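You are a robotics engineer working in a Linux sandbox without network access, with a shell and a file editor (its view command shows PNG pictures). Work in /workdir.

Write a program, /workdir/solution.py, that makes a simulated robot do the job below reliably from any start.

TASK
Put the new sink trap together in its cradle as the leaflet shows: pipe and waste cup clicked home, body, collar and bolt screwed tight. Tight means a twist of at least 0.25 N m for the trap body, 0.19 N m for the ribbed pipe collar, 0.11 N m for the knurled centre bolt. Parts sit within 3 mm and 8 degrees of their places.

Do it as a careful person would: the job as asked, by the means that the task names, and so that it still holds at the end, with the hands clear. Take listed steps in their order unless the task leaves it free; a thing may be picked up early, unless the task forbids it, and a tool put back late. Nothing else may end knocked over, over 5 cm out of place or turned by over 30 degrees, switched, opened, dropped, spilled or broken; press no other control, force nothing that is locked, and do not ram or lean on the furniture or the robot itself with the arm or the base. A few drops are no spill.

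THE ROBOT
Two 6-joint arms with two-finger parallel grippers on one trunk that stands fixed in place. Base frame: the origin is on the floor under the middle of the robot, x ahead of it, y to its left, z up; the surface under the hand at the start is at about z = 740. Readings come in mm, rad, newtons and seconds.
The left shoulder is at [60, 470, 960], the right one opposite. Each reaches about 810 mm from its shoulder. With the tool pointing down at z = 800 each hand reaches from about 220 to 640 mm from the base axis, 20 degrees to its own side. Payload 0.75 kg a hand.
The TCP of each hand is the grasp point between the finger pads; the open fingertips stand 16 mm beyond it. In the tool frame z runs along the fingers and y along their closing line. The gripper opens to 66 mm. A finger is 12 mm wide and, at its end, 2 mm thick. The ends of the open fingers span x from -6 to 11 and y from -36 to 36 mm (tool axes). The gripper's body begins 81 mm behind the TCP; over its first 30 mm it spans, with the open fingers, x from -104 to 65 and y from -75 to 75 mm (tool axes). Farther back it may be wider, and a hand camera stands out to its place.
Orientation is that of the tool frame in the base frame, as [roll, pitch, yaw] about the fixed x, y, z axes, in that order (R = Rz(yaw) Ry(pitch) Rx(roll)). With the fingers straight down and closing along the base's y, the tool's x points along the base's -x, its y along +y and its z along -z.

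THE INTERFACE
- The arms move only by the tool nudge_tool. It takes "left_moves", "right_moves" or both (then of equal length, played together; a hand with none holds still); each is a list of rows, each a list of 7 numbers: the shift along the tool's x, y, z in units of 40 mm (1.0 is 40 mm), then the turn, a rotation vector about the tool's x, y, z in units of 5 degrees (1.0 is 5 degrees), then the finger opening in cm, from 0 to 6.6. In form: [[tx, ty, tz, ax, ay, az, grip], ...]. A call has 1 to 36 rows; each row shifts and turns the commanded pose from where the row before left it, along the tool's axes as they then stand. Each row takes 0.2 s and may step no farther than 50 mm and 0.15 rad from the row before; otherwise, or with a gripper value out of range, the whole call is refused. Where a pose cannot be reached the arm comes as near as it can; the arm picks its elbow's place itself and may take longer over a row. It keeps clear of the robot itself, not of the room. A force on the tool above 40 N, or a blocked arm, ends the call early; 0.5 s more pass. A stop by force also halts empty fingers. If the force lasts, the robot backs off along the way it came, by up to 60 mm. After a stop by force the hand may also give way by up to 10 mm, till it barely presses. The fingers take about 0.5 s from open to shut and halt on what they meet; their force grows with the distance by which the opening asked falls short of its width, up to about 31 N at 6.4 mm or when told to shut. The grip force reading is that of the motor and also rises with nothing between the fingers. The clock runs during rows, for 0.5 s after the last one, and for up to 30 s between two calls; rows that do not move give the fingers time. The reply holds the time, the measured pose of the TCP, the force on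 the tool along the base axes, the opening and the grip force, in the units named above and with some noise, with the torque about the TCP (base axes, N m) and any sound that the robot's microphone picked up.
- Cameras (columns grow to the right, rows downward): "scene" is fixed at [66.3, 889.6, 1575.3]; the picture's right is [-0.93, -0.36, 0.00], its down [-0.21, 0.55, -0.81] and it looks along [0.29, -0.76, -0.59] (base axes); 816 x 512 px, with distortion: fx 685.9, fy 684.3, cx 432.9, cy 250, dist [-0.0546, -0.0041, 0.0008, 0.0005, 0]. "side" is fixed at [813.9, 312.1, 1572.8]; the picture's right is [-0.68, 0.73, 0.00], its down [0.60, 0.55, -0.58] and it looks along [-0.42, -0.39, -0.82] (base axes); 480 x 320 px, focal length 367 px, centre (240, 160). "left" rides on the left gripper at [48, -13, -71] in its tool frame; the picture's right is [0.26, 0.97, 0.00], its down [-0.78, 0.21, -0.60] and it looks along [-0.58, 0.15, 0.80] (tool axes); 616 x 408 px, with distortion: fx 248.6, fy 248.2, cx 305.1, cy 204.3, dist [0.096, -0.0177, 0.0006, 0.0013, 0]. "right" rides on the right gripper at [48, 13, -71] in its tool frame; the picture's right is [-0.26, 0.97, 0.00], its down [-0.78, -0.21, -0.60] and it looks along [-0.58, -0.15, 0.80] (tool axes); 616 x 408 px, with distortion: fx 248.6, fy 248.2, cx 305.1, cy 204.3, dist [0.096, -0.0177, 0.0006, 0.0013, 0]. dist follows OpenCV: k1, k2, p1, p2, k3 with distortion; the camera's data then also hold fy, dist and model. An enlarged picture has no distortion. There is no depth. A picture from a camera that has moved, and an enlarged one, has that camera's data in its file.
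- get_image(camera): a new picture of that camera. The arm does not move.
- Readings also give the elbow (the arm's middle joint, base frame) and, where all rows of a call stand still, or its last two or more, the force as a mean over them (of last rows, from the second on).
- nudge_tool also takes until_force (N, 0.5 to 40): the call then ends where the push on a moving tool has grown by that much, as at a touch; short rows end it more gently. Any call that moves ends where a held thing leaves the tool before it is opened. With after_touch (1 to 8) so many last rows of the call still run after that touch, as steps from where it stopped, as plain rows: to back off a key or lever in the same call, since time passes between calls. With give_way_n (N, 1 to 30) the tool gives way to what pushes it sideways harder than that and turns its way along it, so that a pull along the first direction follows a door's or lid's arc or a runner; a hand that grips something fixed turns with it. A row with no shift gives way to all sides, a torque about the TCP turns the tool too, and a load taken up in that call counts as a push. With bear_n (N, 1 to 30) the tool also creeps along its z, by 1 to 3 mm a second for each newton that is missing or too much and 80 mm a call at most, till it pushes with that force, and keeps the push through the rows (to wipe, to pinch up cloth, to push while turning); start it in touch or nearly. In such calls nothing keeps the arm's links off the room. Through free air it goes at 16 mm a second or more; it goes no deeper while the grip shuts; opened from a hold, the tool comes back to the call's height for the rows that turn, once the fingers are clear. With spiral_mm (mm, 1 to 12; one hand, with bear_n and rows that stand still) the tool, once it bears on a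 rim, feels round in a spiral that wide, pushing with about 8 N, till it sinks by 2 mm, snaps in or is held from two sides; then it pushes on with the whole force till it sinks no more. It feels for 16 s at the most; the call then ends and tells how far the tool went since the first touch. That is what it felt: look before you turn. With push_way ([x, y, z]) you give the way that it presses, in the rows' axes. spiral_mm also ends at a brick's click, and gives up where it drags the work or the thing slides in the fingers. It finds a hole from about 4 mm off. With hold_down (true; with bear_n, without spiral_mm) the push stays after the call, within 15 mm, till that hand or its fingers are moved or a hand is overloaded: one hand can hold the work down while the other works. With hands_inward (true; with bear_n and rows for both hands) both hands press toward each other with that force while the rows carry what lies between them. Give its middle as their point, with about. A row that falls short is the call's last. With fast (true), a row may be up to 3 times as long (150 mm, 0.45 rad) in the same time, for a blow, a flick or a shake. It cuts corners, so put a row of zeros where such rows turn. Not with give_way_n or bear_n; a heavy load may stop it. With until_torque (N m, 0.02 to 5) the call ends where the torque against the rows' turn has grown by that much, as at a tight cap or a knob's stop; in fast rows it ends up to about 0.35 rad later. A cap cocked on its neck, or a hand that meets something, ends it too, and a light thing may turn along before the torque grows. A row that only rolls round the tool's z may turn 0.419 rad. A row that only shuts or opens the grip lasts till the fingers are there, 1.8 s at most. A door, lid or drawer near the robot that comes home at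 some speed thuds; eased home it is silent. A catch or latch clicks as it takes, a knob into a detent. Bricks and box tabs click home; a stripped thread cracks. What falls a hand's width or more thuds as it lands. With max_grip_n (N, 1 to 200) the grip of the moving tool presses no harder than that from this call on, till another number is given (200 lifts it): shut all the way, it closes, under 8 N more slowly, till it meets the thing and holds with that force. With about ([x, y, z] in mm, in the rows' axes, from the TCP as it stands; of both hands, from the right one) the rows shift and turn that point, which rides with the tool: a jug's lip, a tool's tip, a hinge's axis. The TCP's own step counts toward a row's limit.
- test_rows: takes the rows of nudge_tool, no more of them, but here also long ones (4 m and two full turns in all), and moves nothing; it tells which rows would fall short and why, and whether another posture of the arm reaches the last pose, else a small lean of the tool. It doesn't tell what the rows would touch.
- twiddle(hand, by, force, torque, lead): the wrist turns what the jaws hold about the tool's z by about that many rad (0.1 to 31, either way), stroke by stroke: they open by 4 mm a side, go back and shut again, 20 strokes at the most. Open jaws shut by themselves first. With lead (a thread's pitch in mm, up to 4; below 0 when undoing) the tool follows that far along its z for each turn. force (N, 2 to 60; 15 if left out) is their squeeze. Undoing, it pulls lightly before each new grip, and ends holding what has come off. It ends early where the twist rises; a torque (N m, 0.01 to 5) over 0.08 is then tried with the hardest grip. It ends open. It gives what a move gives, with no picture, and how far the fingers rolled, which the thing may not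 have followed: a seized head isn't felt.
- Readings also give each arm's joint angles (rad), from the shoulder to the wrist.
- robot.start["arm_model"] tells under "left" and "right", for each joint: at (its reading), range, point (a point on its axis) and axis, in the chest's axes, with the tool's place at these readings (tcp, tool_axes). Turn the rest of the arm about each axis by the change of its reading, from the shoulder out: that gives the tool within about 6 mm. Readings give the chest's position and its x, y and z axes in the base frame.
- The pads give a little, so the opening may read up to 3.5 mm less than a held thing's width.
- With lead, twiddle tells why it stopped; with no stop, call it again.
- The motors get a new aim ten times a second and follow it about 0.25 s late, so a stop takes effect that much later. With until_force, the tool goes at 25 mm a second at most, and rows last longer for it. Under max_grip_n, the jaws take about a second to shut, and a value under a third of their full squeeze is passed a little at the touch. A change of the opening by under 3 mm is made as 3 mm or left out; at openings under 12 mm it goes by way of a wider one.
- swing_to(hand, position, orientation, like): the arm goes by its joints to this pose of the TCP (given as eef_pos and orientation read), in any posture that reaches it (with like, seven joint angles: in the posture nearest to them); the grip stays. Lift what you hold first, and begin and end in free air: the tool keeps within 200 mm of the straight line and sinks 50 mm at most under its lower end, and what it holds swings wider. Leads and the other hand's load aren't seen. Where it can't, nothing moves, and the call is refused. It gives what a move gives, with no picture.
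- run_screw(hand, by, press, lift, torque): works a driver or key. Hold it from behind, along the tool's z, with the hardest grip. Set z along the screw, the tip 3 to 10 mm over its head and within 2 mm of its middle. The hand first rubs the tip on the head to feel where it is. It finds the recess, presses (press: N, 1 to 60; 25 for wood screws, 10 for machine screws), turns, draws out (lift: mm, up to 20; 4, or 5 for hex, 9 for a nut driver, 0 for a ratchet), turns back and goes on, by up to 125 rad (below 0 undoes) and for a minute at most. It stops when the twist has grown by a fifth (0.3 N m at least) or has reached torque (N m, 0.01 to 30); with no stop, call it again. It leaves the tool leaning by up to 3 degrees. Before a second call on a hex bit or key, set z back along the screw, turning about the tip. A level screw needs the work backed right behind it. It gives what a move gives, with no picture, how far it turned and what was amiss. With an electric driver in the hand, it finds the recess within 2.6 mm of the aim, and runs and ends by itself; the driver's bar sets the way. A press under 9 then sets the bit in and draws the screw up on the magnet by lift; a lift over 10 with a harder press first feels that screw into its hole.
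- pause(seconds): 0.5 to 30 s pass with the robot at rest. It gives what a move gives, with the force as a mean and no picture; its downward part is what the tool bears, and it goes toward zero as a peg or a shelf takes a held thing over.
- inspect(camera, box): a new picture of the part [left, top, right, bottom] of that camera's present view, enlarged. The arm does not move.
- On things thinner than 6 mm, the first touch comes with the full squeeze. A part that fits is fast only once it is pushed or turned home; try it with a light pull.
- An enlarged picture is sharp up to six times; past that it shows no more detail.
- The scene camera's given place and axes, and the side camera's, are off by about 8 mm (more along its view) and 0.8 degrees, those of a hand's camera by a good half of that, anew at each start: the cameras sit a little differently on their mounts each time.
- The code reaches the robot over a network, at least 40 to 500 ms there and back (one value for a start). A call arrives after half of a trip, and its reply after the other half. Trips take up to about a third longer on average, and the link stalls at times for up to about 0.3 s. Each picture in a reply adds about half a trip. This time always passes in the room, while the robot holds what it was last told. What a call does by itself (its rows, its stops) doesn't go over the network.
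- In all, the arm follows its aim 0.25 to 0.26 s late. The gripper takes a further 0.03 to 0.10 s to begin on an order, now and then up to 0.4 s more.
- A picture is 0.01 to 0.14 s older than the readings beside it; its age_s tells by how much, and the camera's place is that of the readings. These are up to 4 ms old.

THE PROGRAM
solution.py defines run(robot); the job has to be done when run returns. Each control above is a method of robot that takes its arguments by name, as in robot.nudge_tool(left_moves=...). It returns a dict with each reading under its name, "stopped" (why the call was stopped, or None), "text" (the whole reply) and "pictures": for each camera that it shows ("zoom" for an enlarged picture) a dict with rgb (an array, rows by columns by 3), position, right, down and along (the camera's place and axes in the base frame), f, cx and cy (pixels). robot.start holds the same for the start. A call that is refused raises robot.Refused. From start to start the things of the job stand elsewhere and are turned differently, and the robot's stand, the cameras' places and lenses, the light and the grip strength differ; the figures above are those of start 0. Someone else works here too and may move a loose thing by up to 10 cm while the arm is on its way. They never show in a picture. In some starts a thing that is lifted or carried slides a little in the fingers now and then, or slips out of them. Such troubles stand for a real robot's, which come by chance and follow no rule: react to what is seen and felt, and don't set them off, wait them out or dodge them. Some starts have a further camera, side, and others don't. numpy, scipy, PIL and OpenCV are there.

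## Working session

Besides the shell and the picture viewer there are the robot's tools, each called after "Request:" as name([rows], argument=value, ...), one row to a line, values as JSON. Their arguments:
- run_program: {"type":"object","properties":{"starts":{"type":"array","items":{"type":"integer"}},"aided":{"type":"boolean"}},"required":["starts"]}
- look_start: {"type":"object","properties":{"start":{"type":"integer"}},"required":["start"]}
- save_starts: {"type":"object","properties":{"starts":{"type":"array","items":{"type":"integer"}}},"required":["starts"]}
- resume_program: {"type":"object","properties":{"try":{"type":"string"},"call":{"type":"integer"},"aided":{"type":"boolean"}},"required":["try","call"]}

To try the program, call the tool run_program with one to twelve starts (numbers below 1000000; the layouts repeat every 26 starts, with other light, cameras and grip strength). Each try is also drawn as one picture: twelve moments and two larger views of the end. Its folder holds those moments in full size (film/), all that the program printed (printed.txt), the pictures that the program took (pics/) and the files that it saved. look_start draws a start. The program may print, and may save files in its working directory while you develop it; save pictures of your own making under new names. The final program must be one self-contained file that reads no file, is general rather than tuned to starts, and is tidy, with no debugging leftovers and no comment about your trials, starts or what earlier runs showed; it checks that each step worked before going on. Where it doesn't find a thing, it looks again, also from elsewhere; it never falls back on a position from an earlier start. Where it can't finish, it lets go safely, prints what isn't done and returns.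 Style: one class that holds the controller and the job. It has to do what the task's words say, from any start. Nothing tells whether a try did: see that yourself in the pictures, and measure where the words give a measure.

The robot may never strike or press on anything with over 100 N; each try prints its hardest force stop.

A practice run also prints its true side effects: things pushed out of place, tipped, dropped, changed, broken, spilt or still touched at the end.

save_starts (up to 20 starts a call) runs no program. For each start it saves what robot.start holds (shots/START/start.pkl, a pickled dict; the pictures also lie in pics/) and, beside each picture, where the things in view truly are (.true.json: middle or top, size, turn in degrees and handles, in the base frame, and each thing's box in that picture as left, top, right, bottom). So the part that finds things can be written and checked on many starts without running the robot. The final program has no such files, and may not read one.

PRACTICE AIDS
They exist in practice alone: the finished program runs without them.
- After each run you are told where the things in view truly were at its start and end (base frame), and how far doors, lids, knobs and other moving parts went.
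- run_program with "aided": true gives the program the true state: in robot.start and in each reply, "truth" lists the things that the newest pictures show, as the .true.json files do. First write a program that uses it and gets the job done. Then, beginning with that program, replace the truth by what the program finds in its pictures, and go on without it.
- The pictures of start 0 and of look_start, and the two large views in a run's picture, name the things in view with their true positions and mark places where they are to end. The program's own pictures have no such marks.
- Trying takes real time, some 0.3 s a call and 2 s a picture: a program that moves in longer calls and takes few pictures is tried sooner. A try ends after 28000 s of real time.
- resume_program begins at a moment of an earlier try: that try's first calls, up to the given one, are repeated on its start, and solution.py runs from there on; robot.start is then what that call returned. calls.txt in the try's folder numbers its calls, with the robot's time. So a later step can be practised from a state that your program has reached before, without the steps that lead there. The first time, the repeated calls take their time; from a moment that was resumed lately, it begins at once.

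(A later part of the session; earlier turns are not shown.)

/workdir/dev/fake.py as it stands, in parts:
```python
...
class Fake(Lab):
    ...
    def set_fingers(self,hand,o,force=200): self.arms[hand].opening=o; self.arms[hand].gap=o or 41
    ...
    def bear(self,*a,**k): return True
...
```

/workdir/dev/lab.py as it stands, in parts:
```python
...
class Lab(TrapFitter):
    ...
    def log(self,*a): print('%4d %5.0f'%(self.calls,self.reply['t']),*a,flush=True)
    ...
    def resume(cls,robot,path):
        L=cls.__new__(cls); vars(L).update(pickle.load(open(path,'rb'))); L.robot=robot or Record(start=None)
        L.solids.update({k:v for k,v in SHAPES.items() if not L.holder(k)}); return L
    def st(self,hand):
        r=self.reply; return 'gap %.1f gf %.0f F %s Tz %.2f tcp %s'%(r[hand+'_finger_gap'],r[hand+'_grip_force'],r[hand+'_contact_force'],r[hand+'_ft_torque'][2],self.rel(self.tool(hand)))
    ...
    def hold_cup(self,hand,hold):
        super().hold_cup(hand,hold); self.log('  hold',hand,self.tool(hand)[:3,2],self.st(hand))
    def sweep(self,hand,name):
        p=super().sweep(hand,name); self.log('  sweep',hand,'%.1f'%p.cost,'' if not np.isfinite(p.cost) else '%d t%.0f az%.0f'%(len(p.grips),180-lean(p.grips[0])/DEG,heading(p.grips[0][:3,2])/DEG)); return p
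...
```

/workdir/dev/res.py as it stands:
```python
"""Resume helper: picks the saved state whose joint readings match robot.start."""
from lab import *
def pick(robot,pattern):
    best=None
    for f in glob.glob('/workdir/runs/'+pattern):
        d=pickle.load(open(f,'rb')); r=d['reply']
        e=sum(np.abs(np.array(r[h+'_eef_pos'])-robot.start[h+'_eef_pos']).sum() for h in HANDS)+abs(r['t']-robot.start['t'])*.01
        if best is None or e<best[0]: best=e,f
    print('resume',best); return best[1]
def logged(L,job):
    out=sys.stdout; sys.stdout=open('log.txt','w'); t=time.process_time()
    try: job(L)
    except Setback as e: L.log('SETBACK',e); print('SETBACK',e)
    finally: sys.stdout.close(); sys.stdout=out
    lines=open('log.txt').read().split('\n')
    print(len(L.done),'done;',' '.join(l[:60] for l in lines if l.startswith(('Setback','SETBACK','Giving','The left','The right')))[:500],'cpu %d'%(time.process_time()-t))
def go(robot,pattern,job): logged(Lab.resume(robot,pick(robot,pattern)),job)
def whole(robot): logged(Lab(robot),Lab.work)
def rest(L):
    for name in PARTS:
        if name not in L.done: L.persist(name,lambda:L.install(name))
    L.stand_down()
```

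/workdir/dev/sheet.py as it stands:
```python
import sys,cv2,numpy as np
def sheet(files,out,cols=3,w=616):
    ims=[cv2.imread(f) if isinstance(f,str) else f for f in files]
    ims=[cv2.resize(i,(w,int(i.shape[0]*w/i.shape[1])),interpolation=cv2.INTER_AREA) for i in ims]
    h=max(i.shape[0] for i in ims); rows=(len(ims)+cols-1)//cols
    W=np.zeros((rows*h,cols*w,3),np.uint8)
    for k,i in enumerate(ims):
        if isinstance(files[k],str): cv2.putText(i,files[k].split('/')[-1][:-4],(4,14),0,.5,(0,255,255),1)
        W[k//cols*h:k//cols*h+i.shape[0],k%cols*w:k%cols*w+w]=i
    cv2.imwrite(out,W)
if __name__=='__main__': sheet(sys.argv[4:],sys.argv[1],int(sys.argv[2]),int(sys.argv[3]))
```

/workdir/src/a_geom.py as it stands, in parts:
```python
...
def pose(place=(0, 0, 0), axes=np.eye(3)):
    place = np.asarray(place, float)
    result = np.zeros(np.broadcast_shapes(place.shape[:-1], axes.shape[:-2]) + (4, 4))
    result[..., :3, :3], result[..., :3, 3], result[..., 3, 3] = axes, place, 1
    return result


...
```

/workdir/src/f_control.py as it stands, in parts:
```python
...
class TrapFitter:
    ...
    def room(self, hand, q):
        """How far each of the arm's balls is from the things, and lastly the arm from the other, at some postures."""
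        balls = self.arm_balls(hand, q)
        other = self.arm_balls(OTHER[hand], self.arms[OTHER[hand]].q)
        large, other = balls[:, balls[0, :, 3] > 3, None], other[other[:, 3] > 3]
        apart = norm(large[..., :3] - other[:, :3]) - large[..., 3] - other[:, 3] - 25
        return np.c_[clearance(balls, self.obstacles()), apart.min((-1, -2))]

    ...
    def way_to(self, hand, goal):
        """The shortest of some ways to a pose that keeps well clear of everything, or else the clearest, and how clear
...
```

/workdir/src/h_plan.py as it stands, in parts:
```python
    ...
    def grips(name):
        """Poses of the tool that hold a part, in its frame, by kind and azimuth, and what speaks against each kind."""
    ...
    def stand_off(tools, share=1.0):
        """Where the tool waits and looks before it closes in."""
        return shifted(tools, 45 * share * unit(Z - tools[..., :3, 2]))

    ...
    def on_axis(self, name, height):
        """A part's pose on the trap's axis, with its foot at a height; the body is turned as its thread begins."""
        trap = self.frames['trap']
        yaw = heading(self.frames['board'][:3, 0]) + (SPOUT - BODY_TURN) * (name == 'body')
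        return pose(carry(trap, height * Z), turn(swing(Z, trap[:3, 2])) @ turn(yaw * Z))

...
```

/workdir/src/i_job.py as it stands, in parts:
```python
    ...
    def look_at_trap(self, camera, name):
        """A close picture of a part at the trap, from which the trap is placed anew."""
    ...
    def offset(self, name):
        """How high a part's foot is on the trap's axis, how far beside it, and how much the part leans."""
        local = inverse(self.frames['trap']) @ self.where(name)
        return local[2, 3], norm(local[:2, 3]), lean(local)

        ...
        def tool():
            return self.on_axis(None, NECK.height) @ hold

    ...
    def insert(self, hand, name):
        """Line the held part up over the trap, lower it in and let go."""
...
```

```bash
cd /workdir/runs/058_start10; grep -v recognise log.txt | head -120 | cut -c1-230
```

```text
 536   783 ===== bolt
 536   783 plan bolt (False,) {} right 4.0 t55
 538   790   see bolt right 0.79 n116 st0.8 at [ 61.9 -88.7   0.3] tilt [-0.1 -0.2]  #194
 540   792   see bolt right 0.70 n120 st0.8 at [ 61.9 -88.7   0.2] tilt [-0.2 -0.2]  #195
 541   794   settle True  [-0.6 -0.1  0.4] 0.2deg
 542   795   shut right bolt gap 16.2 gf 33 F [-5.0, -2.8, 1.6] Tz -0.08 tcp [ 59.6 -93.8  41.4]
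 544   797   see bolt right 0.81 n100 st0.4 at [ 60.4 -88.2  28.2] tilt [ 1.4 -0.3]  #196
 547   804   see trap right 0.62 n276 st0.4 at [-1.  -0.7  0.3] tilt [-0.1 -0.2] yaw 0.1 #197
 547   804   see bolt right 0.91 n100 st0.1 at [ -1.1  -0.5 215.4] tilt [ 0.1 -0.1]  #198
 548   804   see trap left 0.67 n662 st4.1 at [-0.8 -0.5  0.3] tilt [-0.1 -0.1] yaw 0.1 #199
 548   804   see bolt left 0.80 n91 st0.8 at [ -1.1  -0.6 215.6] tilt [-0.1 -0.2]  #200
 550   807   see trap left 0.71 n710 st2.0 at [-0.8 -0.5  0.4] tilt [-0.1 -0.1] yaw 0.2 #201
 550   807   see bolt left 0.74 n92 st0.3 at [  0.7  -0.5 198.8] tilt [-0.2 -0.4]  #202
 557   814   lower gate 6.0: 1.9/14.7 2.0/7.2 0.9/8.8 0.8/8.8 0.6/9.2 0.8/7.5 0.5/2.0 -> 0.1/-1.0 F [4.8, 5.0, 4.3] gap 16.2
 558   814   see trap left 0.70 n686 st1.4 at [-0.7 -0.4  0.4] tilt [-0.2  0. ] yaw 0.2 #203
 558   814   see bolt left 0.74 n45 st0.0 at [ -1.2  -0.7 183.1] tilt [-0.3 -0. ]  #204
 558   814   lower gate 99.0:  -> 0.4/-0.8 F [4.8, 5.0, 4.3] gap 16.2
 558   814   open right bolt at [ -1.2  -0.7 183.1] gap 16.2 gf 33 F [4.8, 5.0, 4.3] Tz 0.06 tcp [ -5.3  -5.5 224.4]
 562   818   see trap left 0.72 n686 st1.3 at [-0.7 -0.5  0.4] tilt [-0.2 -0. ] yaw 0.2 #205
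 563   818   see trap right 0.62 n324 st0.9 at [-0.7 -0.6  0.4] tilt [-0.1 -0.1] yaw 0.2 #206
 563   818   see bolt left 0.73 n74 st0.0 at [ -0.8  -1.2 183. ] tilt [-0.1 -0.2]  #207
 563   818   see bolt right 0.81 n102 st0.2 at [ -0.9  -1.1 183.1] tilt [ 0.  -0.1]  #208
 563   818   sweep left -2.2 8 t45 az-52
 563   818   sweep right -1.5 8 t60 az75
 565   828   see trap right 0.60 n505 st1.2 at [-0.6 -0.6  0.4] tilt [-0.2 -0.2] yaw 0.2 #209
 567   830   see trap right 0.61 n451 st0.2 at [-0.6 -0.6  0.3] tilt [-0.1 -0.2] yaw 0.2 #210
 569   833   settle True 1.4/-0.4 [ 0.2 -0.4 -0.2] 0.3deg
 571   835   hold right [ 0.86  0.5  -0.08] gap 39.3 gf 33 F [0.9, 1.7, -2.6] Tz -0.08 tcp [ -5.8  -3.9 164. ]
 573   839   see trap left 0.63 n344 st3.7 at [-0.3 -0.4  0.3] tilt [ 0.  -0.1] yaw 0.3 #211
 573   839   see bolt left 0.80 n100 st2.6 at [ -0.6  -1.1 183. ] tilt [ 0.1 -0.1]  #212
 574   842   settle True  [ 0.4 -0.5  0.8] 0.1deg
 575   842   shut left bolt gap 16.5 gf 33 F [-2.7, 2.2, -0.5] Tz 0.01 tcp [ -1.9   1.3 226. ]
 577   846   stroke bolt 52 z 182.6 yaw -67 gap 16.5 4 idle 0.07 False
 583   855   stroke bolt 52 z 182.4 yaw -120 gap 16.5 5 idle 0.06 False
 587   860   see trap right 0.53 n353 st1.7 at [-0.3 -0.5  0.3] tilt [-0.1 -0.1] yaw 0.3 #213
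 587   860   MISS bolt right 0.00 n0 st0.0 at [ -0.7  -1.2 182.7] tilt [ 0.1 -0.1]  #214
 588   860   see trap left 0.66 n376 st1.2 at [-0.3 -0.5  0.3] tilt [-0.3 -0.1] yaw 0.3 #215
 588   860   see bolt left 0.74 n84 st0.3 at [ -0.9  -1.2 182.6] tilt [-0.1 -0.3]  #216
 591   865   stroke bolt 52 z 182.2 yaw -172 gap 16.2 7 idle 0.07 False
 597   874   stroke bolt 52 z 182.1 yaw 135 gap 16.2 4 idle 0.06 False
 601   880   ! heard: pop
 603   883   stroke bolt 52 z 181.9 yaw 82 gap 16.2 6 idle 0.06 False
 607   888   see trap right 0.49 n336 st0.5 at [-0.4 -0.5  0.3] tilt [-0.2 -0.2] yaw 0.3 #217
 607   888   MISS bolt right 0.00 n0 st0.0 at [ -0.9  -1.2 182.2] tilt [-0.1 -0.3]  #218
 608   888   see trap left 0.52 n382 st9.3 at [-0.1 -0.3  0.3] tilt [-0.4 -0.4] yaw 0.3 #219
 608   888   see bolt left 0.67 n82 st1.6 at [ -1.3  -1.4 182.5] tilt [-0.5 -0.6]  #220
 611   893   stroke bolt 52 z 182.1 yaw 30 gap 16.2 5 idle 0.06 False
 617   902   stroke bolt 52 z 181.9 yaw -23 gap 16.2 6 idle 0.06 False
 623   911   stroke bolt 52 z 181.8 yaw -75 gap 16.2 11 idle 0.06 False
 627   915   see trap right 0.47 n330 st1.4 at [-0.3 -0.2  0.3] tilt [-0.4 -0.3] yaw 0.3 #221
 627   915   MISS bolt right 0.00 n0 st0.0 at [ -1.1  -1.6 182.1] tilt [-0.4 -0.6]  #222
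 628   915   see trap left 0.61 n371 st13.2 at [-0.  -0.   0.3] tilt [-0.8 -0.5] yaw 0.3 #223
 628   915   see bolt left 0.73 n83 st2.2 at [ -1.8  -2.  181.8] tilt [-1.  -0.9]  #224
 631   920   stroke bolt 52 z 181.4 yaw -128 gap 16.2 8 idle 0.06 False
 637   929   stroke bolt 52 z 181.2 yaw -180 gap 16.2 9 idle 0.07 False
 643   939   stroke bolt 52 z 181.1 yaw 127 gap 16.2 10 idle 0.07 False
 647   943   see trap right 0.50 n329 st1.5 at [ 0.1 -0.   0.3] tilt [-0.8 -0.5] yaw 0.3 #225
 647   943   MISS bolt right 0.00 n0 st0.0 at [ -1.9  -2.  181.4] tilt [-1.  -0.9]  #226
 648   943   see trap left 0.50 n373 st6.5 at [0.3 0.2 0.4] tilt [-1.  -0.6] yaw 0.3 #227
 648   943   see bolt left 0.72 n78 st1.5 at [ -2.3  -2.1 180.9] tilt [-1.5 -1.1]  #228
 651   948   stroke bolt 52 z 180.4 yaw 75 gap 16.2 7 idle 0.07 False
 657   958   stroke bolt 52 z 180.3 yaw 22 gap 16.5 1 idle 0.07 False
 663   967   stroke bolt 52 z 180.1 yaw -30 gap 16.2 6 idle 0.07 False
 667   972   see trap right 0.47 n328 st1.4 at [0.4 0.1 0.4] tilt [-1.1 -0.6] yaw 0.3 #229
 667   972   MISS bolt right 0.00 n0 st0.0 at [ -2.4  -2.1 180.5] tilt [-1.4 -1.1]  #230
 668   972   see trap left 0.59 n373 st4.2 at [0.6 0.2 0.4] tilt [-1.3 -0.7] yaw 0.3 #231
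 668   972   see bolt left 0.72 n78 st0.8 at [ -2.9  -2.1 180.8] tilt [-1.6 -1.1]  #232
 671   977   stroke bolt 52 z 180.3 yaw -83 gap 16.2 8 idle 0.07 False
 677   986   stroke bolt 52 z 180.1 yaw -135 gap 16.2 6 idle 0.07 False
 683   995   stroke bolt 52 z 180.0 yaw 173 gap 16.5 7 idle 0.07 False
 687  1000   see trap right 0.47 n326 st1.6 at [0.7 0.2 0.5] tilt [-1.3 -0.7] yaw 0.3 #233
 687  1000   MISS bolt right 0.00 n0 st0.0 at [ -3.   -2.1 180.4] tilt [-1.6 -1.1]  #234
 688  1000   see trap left 0.53 n372 st8.4 at [0.9 0.4 0.5] tilt [-1.4 -1. ] yaw 0.3 #235
 688  1000   see bolt left 0.71 n78 st2.1 at [ -3.1  -2.6 180.8] tilt [-2.  -1.4]  #236
 691  1005   stroke bolt 52 z 180.3 yaw 121 gap 16.2 8 idle 0.07 False
 697  1014   stroke bolt 52 z 180.2 yaw 68 gap 16.2 4 idle 0.07 False
 703  1023   stroke bolt 52 z 180.0 yaw 16 gap 16.2 10 idle 0.07 False
 707  1028   see trap right 0.46 n324 st1.2 at [0.9 0.4 0.5] tilt [-1.4 -0.8] yaw 0.3 #237
 707  1028   MISS bolt right 0.00 n0 st0.0 at [ -3.1  -2.6 180.4] tilt [-2.  -1.4]  #238
 708  1028   see trap left 0.52 n371 st2.3 at [1.  0.5 0.5] tilt [-1.5 -0.9] yaw 0.3 #239
 708  1028   see bolt left 0.72 n78 st0.9 at [ -3.5  -2.5 180.6] tilt [-2.3 -1.4]  #240
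 711  1033   stroke bolt 52 z 180.1 yaw -37 gap 16.5 6 idle 0.07 False
 717  1042   stroke bolt 52 z 179.9 yaw -90 gap 16.2 10 idle 0.07 False
 723  1051   stroke bolt 52 z 179.8 yaw -142 gap 16.2 8 idle 0.07 False
 727  1056   MISS trap right 0.44 n325 st2.9 at [1.  0.4 0.5] tilt [-1.4 -0.9] yaw 0.3 #241
 727  1056   MISS trap right 0.44 n325 st1.5 at [1.  0.4 0.5] tilt [-1.4 -0.9] yaw 0.3 #242
 727  1056   MISS bolt right 0.00 n0 st0.0 at [ -3.5  -2.5 180.2] tilt [-2.3 -1.4]  #243
 728  1056   see trap left 0.47 n364 st5.2 at [1.1 0.5 0.5] tilt [-1.7 -1.2] yaw 0.3 #244
 728  1056   see bolt left 0.72 n78 st0.5 at [ -3.8  -2.8 180.3] tilt [-2.1 -1.3]  #245
 731  1061   stroke bolt 52 z 179.8 yaw 165 gap 16.2 8 idle 0.07 False
 737  1070   stroke bolt 52 z 179.6 yaw 112 gap 16.5 3 idle 0.07 False
 743  1079   stroke bolt 52 z 179.5 yaw 59 gap 16.2 6 idle 0.07 False
 747  1084   MISS trap right 0.44 n326 st1.2 at [1.2 0.6 0.5] tilt [-1.6 -1.2] yaw 0.3 #246
 747  1084   MISS trap right 0.44 n326 st1.0 at [1.2 0.6 0.5] tilt [-1.6 -1.2] yaw 0.3 #247
 747  1084   MISS bolt right 0.00 n0 st0.0 at [ -3.8  -2.8 179.9] tilt [-2.1 -1.3]  #248
 748  1084   see trap left 0.53 n364 st4.2 at [1.3 0.6 0.5] tilt [-2.  -1.1] yaw 0.3 #249
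 748  1084   see bolt left 0.74 n76 st0.2 at [ -4.7  -2.7 179.6] tilt [-2.2 -1.3]  #250
 751  1090   stroke bolt 52 z 179.1 yaw 7 gap 16.2 4 idle 0.07 False
 757  1098   stroke bolt 52 z 179.0 yaw -45 gap 16.5 11 idle 0.07 False
 763  1107   stroke bolt 52 z 178.8 yaw -98 gap 16.2 10 idle 0.07 False
 767  1112   see trap right 0.46 n325 st0.7 at [1.4 0.6 0.6] tilt [-2.  -1.1] yaw 0.2 #251
 767  1112   MISS bolt right 0.00 n0 st0.0 at [ -5.2  -3.  179.2] tilt [-2.2 -1.3]  #252
 768  1112   see trap left 0.48 n358 st1.5 at [1.5 0.7 0.6] tilt [-2.1 -1.2] yaw 0.2 #253
 768  1112   see bolt left 0.72 n76 st0.2 at [ -5.1  -2.9 179.3] tilt [-2.1 -1.2]  #254
 771  1118   stroke bolt 52 z 178.7 yaw -151 gap 16.2 5 idle 0.07 False
 777  1127   stroke bolt 52 z 178.6 yaw 157 gap 16.2 8 idle 0.07 False
 783  1136   stroke bolt 52 z 178.5 yaw 104 gap 16.5 7 idle 0.07 False
 787  1140   see trap right 0.46 n325 st0.7 at [1.6 0.7 0.6] tilt [-2.  -1.2] yaw 0.2 #255
 787  1140   MISS bolt right 0.00 n0 st0.0 at [ -5.3  -2.9 178.9] tilt [-2.1 -1.2]  #256
 788  1140   see trap left 0.55 n351 st1.4 at [1.7 0.6 0.6] tilt [-2.1 -1.2] yaw 0.2 #257
 788  1140   see bolt left 0.76 n74 st0.4 at [ -5.   -2.8 178.6] tilt [-2.  -1.2]  #258
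 791  1145   stroke bolt 52 z 178.1 yaw 52 gap 16.5 3 idle 0.07 False
 797  1154   stroke bolt 52 z 177.9 yaw -1 gap 16.2 5 idle 0.07 False
 803  1163   stroke bolt 52 z 177.8 yaw -53 gap 16.2 8 idle 0.07 False
 807  1168   see trap right 0.46 n325 st0.8 at [1.6 0.7 0.6] tilt [-2.1 -1.3] yaw 0.2 #259
 807  1168   MISS bolt right 0.00 n0 st0.0 at [ -4.9  -3.  178.2] tilt [-2.  -1.2]  #260
 808  1168   see trap left 0.55 n360 st1.0 at [1.6 0.7 0.6] tilt [-2.2 -1.2] yaw 0.3 #261
 808  1168   see bolt left 0.68 n74 st0.1 at [ -5.1  -2.9 178.2] tilt [-2.  -1.3]  #262
 811  1173   stroke bolt 52 z 177.6 yaw -105 gap 16.5 11 idle 0.07 False
 817  1182   stroke bolt 52 z 177.5 yaw -157 gap 16.2 4 idle 0.07 False
```

View /workdir/runs/058_start10/film.png

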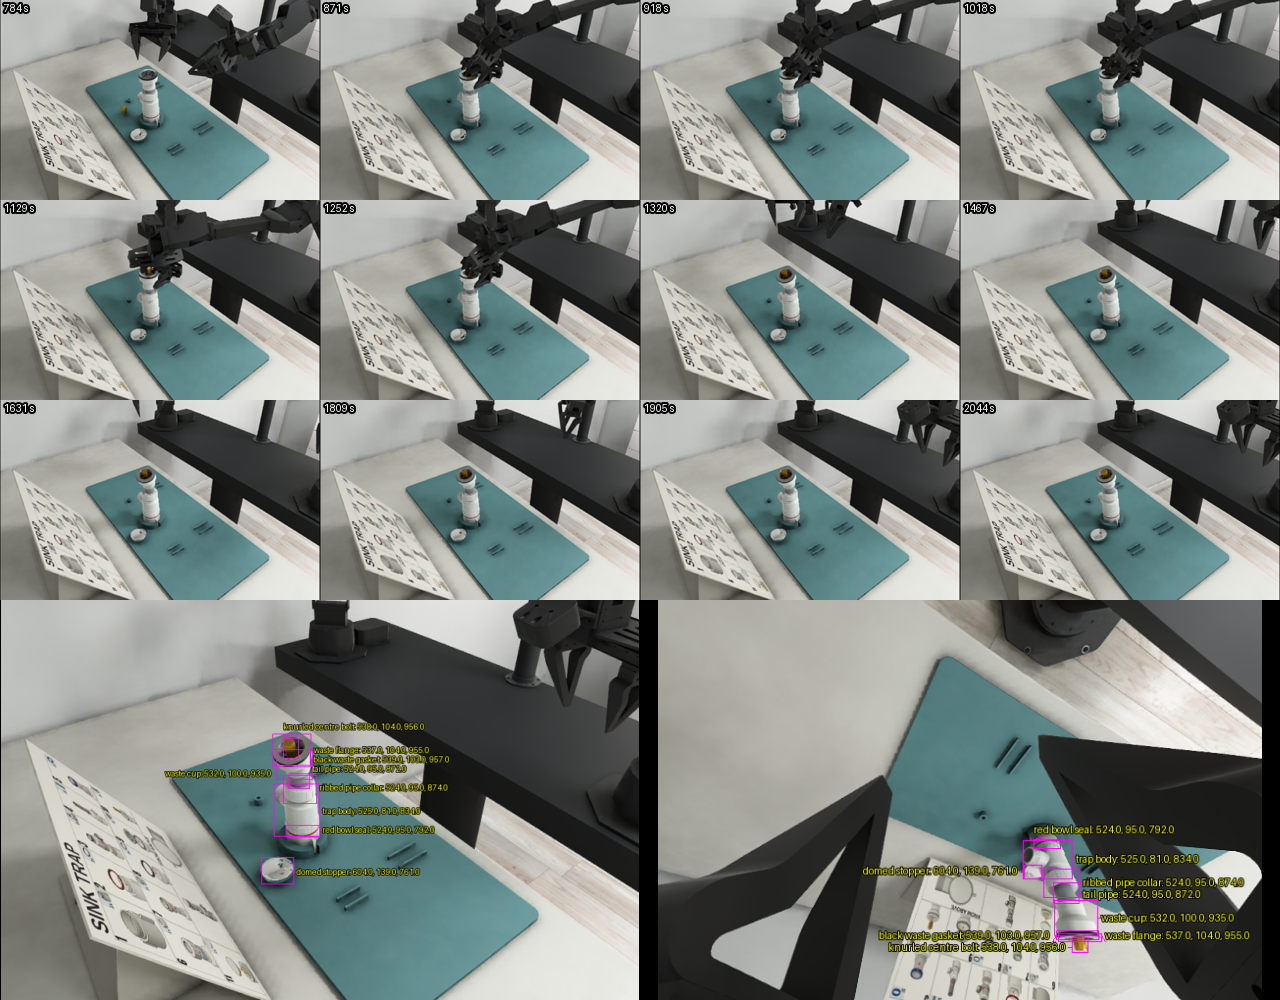

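```bash
cd /workdir/runs/058_start10; ls | head -20 | tr '\n' ' '; sed -n 569,606p calls.txt | cut -c1-260; grep -v recognise log.txt | sed -n 120,175p | cut -c1-200
```

```text
at_0536_bolt.pkl at_0890_bolt_recover.pkl at_0894_bolt.pkl at_0903_bolt_recover.pkl at_0997_bolt.pkl at_0997_bolt_recover.pkl at_1081_bolt.pkl at_1081_bolt_recover.pkl at_1165_bolt.pkl at_1165_bolt_recover.pkl at_1249_bolt.pkl at_1249_bolt_recover.pkl at_1333_bolt.pkl at_1333_bolt_recover.pkl at_1417_bolt.pkl calls.txt dbg_194.jpg dbg_195.jpg dbg_196.jpg dbg_197.jpg 569 832.6 s nudge_tool
570 834.2 s nudge_tool
571 835.4 s nudge_tool
572 838.8 s nudge_tool
573 839.0 s inspect
574 841.5 s nudge_tool
575 842.5 s nudge_tool
576 843.4 s nudge_tool
577 845.9 s nudge_tool
578 846.8 s nudge_tool
579 847.9 s nudge_tool
580 850.5 s nudge_tool
581 851.6 s nudge_tool
582 852.5 s nudge_tool
583 854.9 s nudge_tool
584 855.8 s nudge_tool
585 856.8 s nudge_tool
586 859.5 s nudge_tool
587 859.6 s get_image
588 860.1 s inspect
589 861.4 s nudge_tool
590 862.3 s nudge_tool
591 864.7 s nudge_tool
592 865.7 s nudge_tool
593 866.8 s nudge_tool
594 869.4 s nudge_tool
595 870.5 s nudge_tool
596 871.3 s nudge_tool
597 873.8 s nudge_tool
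598 874.6 s nudge_tool
599 875.7 s nudge_tool
600 878.3 s nudge_tool
601 879.8 s nudge_tool
602 880.6 s nudge_tool
603 883.1 s nudge_tool
604 884.0 s nudge_tool
605 885.0 s nudge_tool
606 887.7 s nudge_tool
 817  1182   stroke bolt 52 z 177.5 yaw -157 gap 16.2 4 idle 0.07 False
 829  1196   stroke bolt 52 z 177.3 yaw 150 gap 16.2 5 6 7 9 11 6 12 idle 0.07 False
 833  1200   see trap right 0.45 n325 st1.4 at [1.7 0.7 0.6] tilt [-2.  -1.3] yaw 0.3 #263
 833  1200   MISS bolt right 0.00 n0 st0.0 at [ -5.2  -3.  177.8] tilt [-2.  -1.2]  #264
 834  1200   see trap left 0.58 n359 st0.3 at [1.7 0.8 0.6] tilt [-2.  -1.4] yaw 0.3 #265
 834  1200   see bolt left 0.68 n72 st0.8 at [ -4.7  -3.1 177.6] tilt [-1.9 -1.3]  #266
 843  1211   stroke bolt 52 z 177.0 yaw 98 gap 16.2 5 8 5 7 7 7 9 idle 0.07 False
 855  1225   stroke bolt 52 z 176.8 yaw 46 gap 16.5 3 3 4 5 3 12 7 idle 0.07 False
 869  1240   stroke bolt 52 z 176.7 yaw -8 gap 16.5 6 8 9 7 14 18 18 20 6 idle 0.07 False
 873  1245   see trap right 0.47 n326 st1.8 at [1.4 1.1 0.6] tilt [-2.1 -1.3] yaw 0.3 #267
 873  1245   MISS bolt right 0.00 n0 st0.0 at [ -4.4  -3.4 177.1] tilt [-1.9 -1.3]  #268
 874  1245   see trap left 0.48 n354 st0.5 at [1.4 1.  0.6] tilt [-2.1 -1.2] yaw 0.3 #269
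 874  1245   see bolt left 0.73 n73 st0.6 at [ -4.7  -3.2 177.4] tilt [-1.9 -1.2]  #270
 883  1255   stroke bolt 52 z 176.9 yaw -33 gap 16.2 19 19 22 24 12 25 25 idle 0.07 True
 889  1262   MISS trap right 0.42 n469 st1.1 at [1.4 1.  0.6] tilt [-2.1 -1.3] yaw 0.3 #271
 889  1262   see trap right 0.47 n465 st7.4 at [1.2 0.9 0.5] tilt [-1.8 -1. ] yaw 0.4 #272
 890  1262   MISS trap left 0.22 n362 st6.4 at [1.2 0.9 0.5] tilt [-1.8 -1. ] yaw 0.4 #273
 890  1262   MISS trap left 0.22 n362 st2.8 at [1.2 0.9 0.5] tilt [-1.8 -1. ] yaw 0.4 #274
 890  1262   MISS bolt right 0.00 n0 st0.0 at [ -4.4  -2.3 177.1] tilt [-1.8 -1. ]  #275
 890  1262   see bolt left 0.83 n77 st8.6 at [ -4.1  -2.1 176.5] tilt [1.9 0. ]  #276
 890  1262 join bolt [175.95   0.38   0.07]
Setback: the bolt is not in its place.
 890  1262 RECOVER bolt
 893  1279   MISS trap left 0.29 n696 st7.3 at [1.3 0.9 0.7] tilt [-1.8 -1. ] yaw 0.4 #277
 893  1279   MISS trap left 0.29 n696 st7.4 at [1.3 0.9 0.7] tilt [-1.8 -1. ] yaw 0.4 #278
 894  1279   see trap right 0.49 n554 st18.6 at [1.1 0.6 0.7] tilt [-1.  -0.3] yaw 0.3 #279
 894  1279   see bolt left 0.68 n68 st0.6 at [ -4.1  -3.1 176.7] tilt [0.4 0.4]  #280
 894  1279   see bolt right 0.76 n80 st7.5 at [ -2.6  -1.7 177.6] tilt [0.4 0.7]  #281
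 894  1279 ===== bolt
 894  1279   sweep left -2.4 9 t45 az-52
 894  1279   sweep right -1.5 8 t60 az75
 896  1288   see trap right 0.47 n471 st5.7 at [0.9 0.3 0.4] tilt [-0.9 -0.2] yaw 0.4 #282
 898  1290   see trap right 0.51 n492 st1.4 at [0.9 0.3 0.4] tilt [-0.8 -0.2] yaw 0.2 #283
 901  1294   settle True 1.2/0.5 1.2/0.8 [ 0.2  1.  -0.2] 0.4deg
 903  1297   hold right [ 0.85  0.5  -0.16] gap 39.3 gf 33 F [-3.5, -5.2, -1.0] Tz -0.04 tcp [ -4.7  -1.5 169.6]
 903  1297   NOWAY left [-15.2  16.6 260.5]
Setback: there is no free way for the arm.
 903  1297 RECOVER bolt
 910  1315   MISS trap left 0.00 n0 st0.0 at [0.9 0.3 0.4] tilt [-0.8 -0.2] yaw 0.2 #284
 911  1315   MISS trap right 0.13 n522 st5.6 at [0.9 0.3 0.4] tilt [-0.8 -0.2] yaw 0.2 #285
 911  1315   MISS trap right 0.13 n523 st1.1 at [0.9 0.3 0.4] tilt [-0.8 -0.2] yaw 0.2 #286
 911  1315   MISS bolt left 0.00 n0 st0.0 at [ -1.6  -0.5 183. ] tilt [-0.8 -0.2]  #287
 911  1315   MISS bolt right 0.11 n103 st1.2 at [ -1.6  -0.5 183. ] tilt [-0.8 -0.2]  #288
 915  1327   see board left 0.97 n172 st4.8 at [519.8  96.5 750. ] tilt [0. 0.] yaw 2.0 #289
 918  1329   see board left 0.82 n209 st24.3 at [523.7  94.4 750. ] tilt [0. 0.] yaw 2.0 #290
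 920  1332   see board left 0.87 n258 st1.3 at [523.3  94.1 750. ] tilt [0. 0.] yaw 1.9 #291
 922  1336   see board left 0.84 n177 st22.9 at [521.1  93.8 750. ] tilt [0. 0.] yaw 0.8 #292
 925  1338   see board left 0.88 n107 st0.5 at [520.9  93.8 750. ] tilt [0. 0.] yaw 0.7 #293
 927  1341   see board left 0.87 n167 st8.0 at [520.1  93.2 750. ] tilt [0. 0.] yaw 0.4 #294
 929  1345   see board right 0.96 n146 st0.3 at [520.4  93.3 750. ] tilt [0. 0.] yaw 0.4 #295
 932  1347   see board right 0.83 n219 st4.0 at [520.7  94.4 750. ] tilt [0. 0.] yaw 0.4 #296
 934  1350   see board right 0.83 n267 st0.3 at [520.8  94.3 750. ] tilt [0. 0.] yaw 0.4 #297
 936  1354   see board right 0.90 n189 st3.9 at [521.3  95.3 750. ] tilt [0. 0.] yaw 0.4 #298
 939  1356   see board right 0.93 n92 st0.4 at [521.3  95.3 750. ] tilt [0. 0.] yaw 0.4 #299
 941  1359   see board right 0.92 n216 st0.5 at [521.4  95.4 750. ] tilt [0. 0.] yaw 0.4 #300
 943  1367   see board left 0.98 n224 st0.6 at [521.4  95.5 750. ] tilt [0. 0.] yaw 0.4 #301
```

```bash
cd /workdir/runs/058_start10; python ../../dev/sheet.py /tmp/s.jpg 3 520 dbg_210.jpg dbg_213.jpg dbg_217.jpg dbg_211.jpg dbg_215.jpg dbg_219.jpg
```

```text
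(no output)
```

View /tmp/s.jpg

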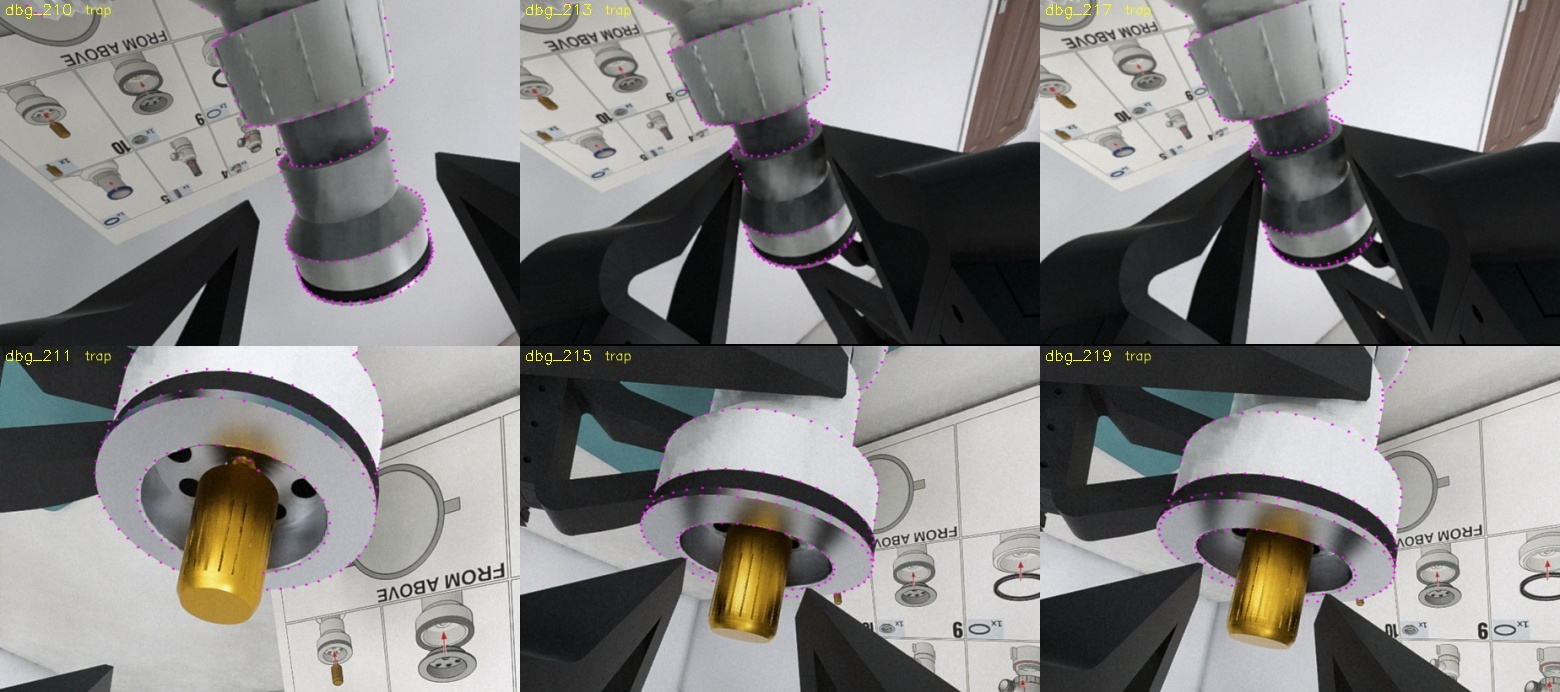

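```bash
cd /workdir; cat > solution.py <<'EOF'
import sys; sys.path.insert(0,'/workdir/dev')
from res import *
def job(L):
    L.frames['bolt']=pose(L.frames['bolt'][:3,3])
    p=L.sweep('left','bolt'); h='right'
    L.hold_cup(h,p.hold)
    for k in range(6):
        L.set_fingers('left',60 if k%2 else 40); L.log(L.st(h),L.arms[h].q.round(4))
    t=L.tool(h)
    for rep in range(2):
        for f in range(0,30,2):
            L.bear(h,np.array([t,t]),-f); L.log('pull',f,L.st(h))
            if 'pop' in L.reply['text']: break
        L.clicked=False
        for f in range(0,30,2):
            L.bear(h,np.array([t,t]),f); L.log('push',f,L.st(h))
            if L.clicked: break
        L.bear(h,np.array([t,t]),2)
    L.look_at_trap(h,'trap')
def run(robot): go(robot,'056_*/before_bolt.pkl',job)
EOF
```

```text
(no output)
```

Request:
resume_program(try="056_start10", call=536)

```text
start 10: the program ran to its end; ended at 873 s after 76 calls; force stops 2, the hardest at 43 N; side effects: trap cup is still touched; picture: runs/059_start10/film.png
truly, at the start (base frame, mm): red bowl seal middle [400.0, 235.0, 761.0], turned -90.0 degrees; blue pipe washer middle [535.0, 255.0, 762.0], turned -90.0 degrees; black waste gasket middle [395.0, -80.0, 761.0], turned -90.0 degrees; waste flange middle [445.0, -233.0, 757.0], turned 144.0 degrees; domed stopper middle [604.0, 139.0, 761.0], turned -177.0 degrees; trap body middle [334.0, 380.0, 790.0], turned 3.0 degrees; tail pipe middle [620.0, 258.0, 797.0], turned 10.0 degrees; ribbed pipe collar middle [407.0, 139.0, 761.0], turned -26.0 degrees; waste cup middle [324.0, 52.0, 773.0], turned 164.0 degrees; knurled centre bolt middle [587.0, 7.0, 770.0], turned -99.0 degrees; trap bowl middle [525.0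, 95.0, 778.0], turned -90.0 degrees; teal trap board middle [480.0, 95.0, 755.0], turned -90.0 degrees
truly, at the end (base frame, mm): red bowl seal middle [527.0, 93.0, 811.0], turned -27.0 degrees; black waste gasket middle [520.0, 99.0, 968.0], turned -56.0 degrees; waste flange middle [519.0, 98.0, 966.0], turned 84.0 degrees; domed stopper middle [604.0, 139.0, 761.0], turned -177.0 degrees; trap body middle [527.0, 80.0, 853.0], turned -87.0 degrees; tail pipe middle [525.0, 96.0, 890.0], turned -16.0 degrees; ribbed pipe collar middle [525.0, 95.0, 893.0], turned 23.0 degrees; waste cup middle [522.0, 98.0, 946.0], turned -141.0 degrees; knurled centre bolt middle [587.0, 7.0, 770.0], turned -99.0 degrees; trap bowl middle [528.0, 93.0, 797.0], turned -90.0 degrees; teal trap board middle [480.0, 95.0, 755.0], turned -90.0 degrees; leaflet middle [819.0, 118.0, 873.0], turned -91.0 degrees
resume (np.float64(1.2049999999999743), '/workdir/runs/056_start10/before_bolt.pkl')
8 done;  cpu 1
```

```bash
cd /workdir/runs/059_start10; cat log.txt | cut -c1-200
```

```text
 536   783   sweep left -2.2 8 t45 az-52
 538   791   see trap right 0.64 n454 st1.7 at [-1.1 -0.8  0.2] tilt [-0.1 -0.3] yaw 0.2 #194
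 540   793   see trap right 0.62 n497 st0.5 at [-1.1 -0.9  0.2] tilt [-0.1 -0.3] yaw 0.2 #195
 541   795   settle True  [-0.3 -0.5 -0.3] 0.1deg
 543   798   hold right [ 0.85  0.5  -0.17] gap 39.3 gf 33 F [-0.8, -1.9, -0.5] Tz 0.05 tcp [ -6.7  -4.2 163.9]
 544   799 gap 39.3 gf 33 F [-0.6, -2.2, -1.9] Tz 0.04 tcp [ -7.1  -3.8 164.3] [ 1.    0.94  1.1  -2.02  0.56  2.24]
 545   800 gap 39.3 gf 33 F [-1.0, -1.7, -1.9] Tz 0.07 tcp [ -7.1  -3.8 164.4] [ 1.    0.94  1.1  -2.02  0.56  2.24]
 546   801 gap 39.3 gf 33 F [-0.3, -1.2, -1.5] Tz 0.04 tcp [ -7.1  -3.8 164.4] [ 1.    0.94  1.1  -2.02  0.56  2.24]
 547   802 gap 39.3 gf 32 F [-0.2, -2.3, -1.0] Tz 0.04 tcp [ -7.1  -3.7 164.5] [ 1.    0.94  1.1  -2.02  0.56  2.24]
 548   804 gap 39.3 gf 33 F [-0.4, -1.4, -1.5] Tz 0.05 tcp [ -7.1  -3.7 164.5] [ 1.    0.94  1.1  -2.02  0.56  2.24]
 549   805 gap 39.3 gf 33 F [-1.0, -2.3, -1.3] Tz 0.04 tcp [ -7.1  -3.7 164.5] [ 1.    0.94  1.1  -2.02  0.56  2.24]
 550   806 pull 0 gap 39.3 gf 33 F [-0.5, -1.6, -1.4] Tz 0.03 tcp [ -7.1  -3.7 164.5]
 551   807 pull 2 gap 39.3 gf 33 F [-2.6, -4.1, -3.1] Tz 0.06 tcp [ -7.   -3.1 166. ]
 552   808 pull 4 gap 39.3 gf 33 F [-0.7, -0.1, -2.6] Tz 0.03 tcp [ -7.2  -1.9 169.1]
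 553   809 pull 6 gap 39.3 gf 32 F [0.4, 4.9, -4.3] Tz 0.06 tcp [ -7.6  -1.3 171.1]
 554   810 pull 8 gap 39.3 gf 33 F [-0.6, 1.6, -4.2] Tz 0.05 tcp [ -7.5  -0.4 174.9]
 555   811 pull 10 gap 39.3 gf 33 F [-1.9, -0.2, -5.4] Tz 0.04 tcp [ -7.6   0.7 178. ]
 556   812 pull 12 gap 39.3 gf 33 F [1.2, 2.1, -4.5] Tz 0.07 tcp [ -4.4   0.4 185.1]
 557   813 pull 14 gap 39.3 gf 32 F [-1.7, -3.2, -2.8] Tz -0.02 tcp [ -3.4   0.7 188.9]
 558   814 pull 16 gap 39.3 gf 32 F [-1.2, -2.7, -1.9] Tz 0.06 tcp [ -3.6   2.3 195. ]
 559   815 pull 18 gap 39.3 gf 32 F [1.6, 0.8, -3.6] Tz 0.06 tcp [ -4.3   3.6 197.9]
 560   816 pull 20 gap 39.3 gf 32 F [0.2, -0.4, -3.4] Tz 0.05 tcp [ -4.7   4.8 201.4]
 561   818 pull 22 gap 39.3 gf 33 F [-0.1, 0.1, -4.2] Tz 0.10 tcp [ -3.    4.6 207.2]
 562   819 pull 24 gap 39.3 gf 33 F [0.0, -0.5, -3.5] Tz 0.07 tcp [ -2.9   6.  213.3]
 563   820 pull 26 gap 39.3 gf 33 F [1.1, 0.8, -5.5] Tz 0.01 tcp [ -1.2   6.  220.2]
 564   821 pull 28 gap 39.3 gf 33 F [3.1, 4.7, -3.5] Tz 0.11 tcp [ -1.5   6.2 230.4]
 565   822 push 0 gap 39.3 gf 33 F [1.2, 0.0, 5.0] Tz -0.03 tcp [ -6.1  -4.  164.3]
 566   824 push 2 gap 39.3 gf 33 F [2.1, 0.9, 2.6] Tz -0.03 tcp [ -6.1  -4.5 164.3]
 567   824 push 4 gap 39.3 gf 32 F [1.1, 1.4, 2.9] Tz -0.06 tcp [ -5.8  -5.5 164.3]
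 568   826 push 6 gap 39.3 gf 33 F [1.1, -1.0, 12.0] Tz -0.02 tcp [ -6.4  -4.9 164. ]
 569   827 push 8 gap 39.3 gf 32 F [-0.7, -3.9, 13.8] Tz -0.10 tcp [ -6.9  -4.7 163.8]
 570   828 push 10 gap 39.3 gf 33 F [2.1, 1.0, 15.9] Tz -0.14 tcp [ -7.5  -4.5 163.2]
 571   829 push 12 gap 39.3 gf 33 F [1.9, 0.5, 19.4] Tz -0.13 tcp [ -7.5  -4.4 163.1]
 572   830 push 14 gap 39.6 gf 33 F [1.3, 0.0, 22.7] Tz 0.13 tcp [ -7.5  -4.7 162.9]
 573   831 push 16 gap 39.6 gf 34 F [3.1, 0.1, 25.9] Tz -0.06 tcp [ -8.1  -4.9 162.8]
 574   832 push 18 gap 39.6 gf 34 F [5.3, 5.5, 26.3] Tz -0.19 tcp [ -7.9  -4.9 162.6]
 575   833 push 20 gap 39.6 gf 33 F [5.2, 4.1, 25.6] Tz -0.16 tcp [ -8.9  -5.1 158.6]
 576   834 push 22 gap 39.6 gf 33 F [0.5, -0.7, 25.2] Tz -0.15 tcp [ -9.9  -5.4 155.4]
 577   835 push 24 gap 39.0 gf 32 F [1.0, -0.6, 27.5] Tz -0.06 tcp [-10.5  -5.4 153.4]
 578   836 push 26 gap 38.7 gf 30 F [2.0, 0.3, 31.6] Tz -0.07 tcp [-10.6  -5.2 152.9]
 579   837 push 28 gap 38.7 gf 29 F [4.2, 1.3, 33.6] Tz -0.10 tcp [-10.9  -5.2 152. ]
 581   840 pull 0 gap 38.7 gf 30 F [2.9, 8.1, -6.5] Tz 0.07 tcp [-11.4   0.9 153.3]
 582   841 pull 2 gap 38.7 gf 30 F [2.5, 8.4, -6.7] Tz 0.01 tcp [-11.4   1.5 155.8]
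 583   842 pull 4 gap 38.7 gf 31 F [0.9, 6.9, -7.5] Tz 0.12 tcp [-11.2   0.9 158.1]
 584   843 pull 6 gap 38.7 gf 31 F [1.1, 3.8, -3.7] Tz 0.07 tcp [ -6.   -1.9 174.8]
 585   844 pull 8 gap 38.7 gf 30 F [-1.4, -1.8, -2.6] Tz 0.09 tcp [ -6.1  -1.  177. ]
 586   845 pull 10 gap 38.7 gf 30 F [-2.7, -3.4, -3.3] Tz 0.08 tcp [ -4.   -1.6 180.8]
 587   846 pull 12 gap 38.7 gf 30 F [-0.4, -3.0, -1.6] Tz 0.09 tcp [ -3.9  -0.7 183.6]
 588   847 pull 14 gap 38.7 gf 30 F [-1.6, -1.7, -3.0] Tz 0.04 tcp [ -4.2   0.6 188.6]
 589   848 pull 16 gap 38.7 gf 30 F [-1.7, -1.7, -2.5] Tz 0.04 tcp [ -4.    1.1 191.3]
 590   850 pull 18 gap 38.7 gf 30 F [-0.8, -1.3, -3.8] Tz 0.03 tcp [ -3.9   2.  195.3]
 591   850 pull 20 gap 38.7 gf 30 F [1.1, 0.8, -3.4] Tz 0.09 tcp [ -4.5   3.3 199.1]
 592   852 pull 22 gap 38.7 gf 31 F [1.8, 1.4, -4.9] Tz 0.07 tcp [ -3.7   2.6 202.4]
 593   853 pull 24 gap 38.7 gf 31 F [2.2, 3.1, -4.0] Tz 0.09 tcp [ -4.4   3.6 212.6]
 594   854 pull 26 gap 38.7 gf 31 F [1.9, 0.8, -3.6] Tz 0.09 tcp [ -4.7   4.2 218.8]
 595   855 pull 28 gap 38.7 gf 30 F [-0.1, -0.9, -4.1] Tz 0.09 tcp [ -4.    4.3 228.4]
 596   856 push 0 gap 38.7 gf 31 F [-1.1, -0.5, 8.1] Tz -0.03 tcp [-10.   -0.7 168.4]
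 597   857 push 2 gap 38.7 gf 30 F [-2.4, -0.9, 10.7] Tz -0.08 tcp [ -9.7  -1.2 168.4]
 598   858 push 4 gap 38.7 gf 30 F [-2.0, -1.1, 13.3] Tz -0.13 tcp [ -9.2  -1.8 168.8]
 599   859 push 6 gap 38.7 gf 31 F [-0.7, 1.7, 14.6] Tz -0.17 tcp [ -8.7  -1.8 168.8]
 600   860 push 8 gap 38.7 gf 30 F [-2.7, -1.9, 17.7] Tz -0.01 tcp [ -7.9  -3.3 169. ]
 601   862 push 10 gap 38.7 gf 30 F [-1.0, 0.0, 19.9] Tz -0.12 tcp [ -7.7  -3.6 168.9]
 602   863 push 12 gap 38.4 gf 30 F [-2.4, -1.8, 21.8] Tz -0.07 tcp [ -7.5  -4.  169. ]
 603   864 push 14 gap 38.4 gf 30 F [-2.9, -1.5, 24.3] Tz -0.14 tcp [ -7.7  -4.2 168.8]
 604   865 push 16 gap 38.1 gf 29 F [-0.6, 0.7, 26.1] Tz -0.15 tcp [-10.2  -2.4 167.7]
 605   866 push 18 gap 38.1 gf 28 F [0.2, 2.3, 29.1] Tz -0.03 tcp [-10.4  -2.4 167.6]
 606   867 push 20 gap 38.1 gf 28 F [0.1, 1.1, 31.6] Tz -0.14 tcp [-10.6  -2.2 167.5]
 607   868 push 22 gap 38.1 gf 28 F [1.6, 2.8, 35.4] Tz 0.00 tcp [-10.5  -2.6 167.6]
 608   869 push 24 gap 38.1 gf 28 F [3.7, 5.9, 37.4] Tz -0.13 tcp [-10.   -2.9 167.6]
 609   870   ! heard: pop, pop stopped in row 2 (right hand): the force on the tool passed its limit at 43 N (the readings are from after the stop); the commanded pose is now the measured one
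 609   870 push 26 gap 37.8 gf 28 F [0.4, -0.6, 0.7] Tz -0.03 tcp [ -9.2  -3.1 169.5]
 610   872   ! stopped in row 4 (right hand): the force on the tool passed its limit at 42 N (the readings are from after the stop); the commanded pose is now the measured one
 610   872 push 28 gap 37.5 gf 27 F [0.8, 1.4, -0.2] Tz 0.06 tcp [-14.4  -0.8 169.5]
 612   873   MISS trap right 0.16 n295 st0.8 at [-1.1 -0.9  0.2] tilt [-0.1 -0.3] yaw 0.2 #196
 612   873   MISS trap right 0.16 n297 st0.5 at [-1.1 -0.9  0.2] tilt [-0.1 -0.3] yaw 0.2 #197
```

```bash
cd /workdir; cat > /tmp/t5.py <<'EOF'
import sys; sys.path.insert(0,'/workdir/dev')
from fake import *
L=Fake.resume(None,'/workdir/runs/058_start10/at_0894_bolt.pkl')
p=L.sweep('left','bolt'); L.hold_cup('right',p.hold)
at=L.on_axis(None,L.offset('bolt')[0]); g=L.stand_off(at@p.grips[0]); L.arms['left'].opening=32
path,sp=L.way_to('left',g); print(sp,len(path)); r=L.room('left',np.r_[[L.arms['left'].q],path]); print(r[:,-1].round(0)); print(r[:,:-1].min(1).round(0))
EOF
python /tmp/t5.py
```

```text
 894  1279   sweep left -2.4 9 t45 az-52
 898  1279   hold right [ 0.85  0.5  -0.16] gap 66.0 gf 0 F [-1.1, -1.1, -2.0] Tz -0.06 tcp [ -7.3  -3.5 164.5]
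-0.675357372920649 21
[47. 51. 59. 69. 81. 95. 86. 77. 68. 59. 51. 43. 36. 29. 24. 20. 17. 17. 19. 23. 14.  8.]
[60. 60. 60. 60. 60. 60. 60. 60. 60. 60. 60. 60. 60. 60. 60. 60. 60. 60. 60. 60. 58. 39.]
```

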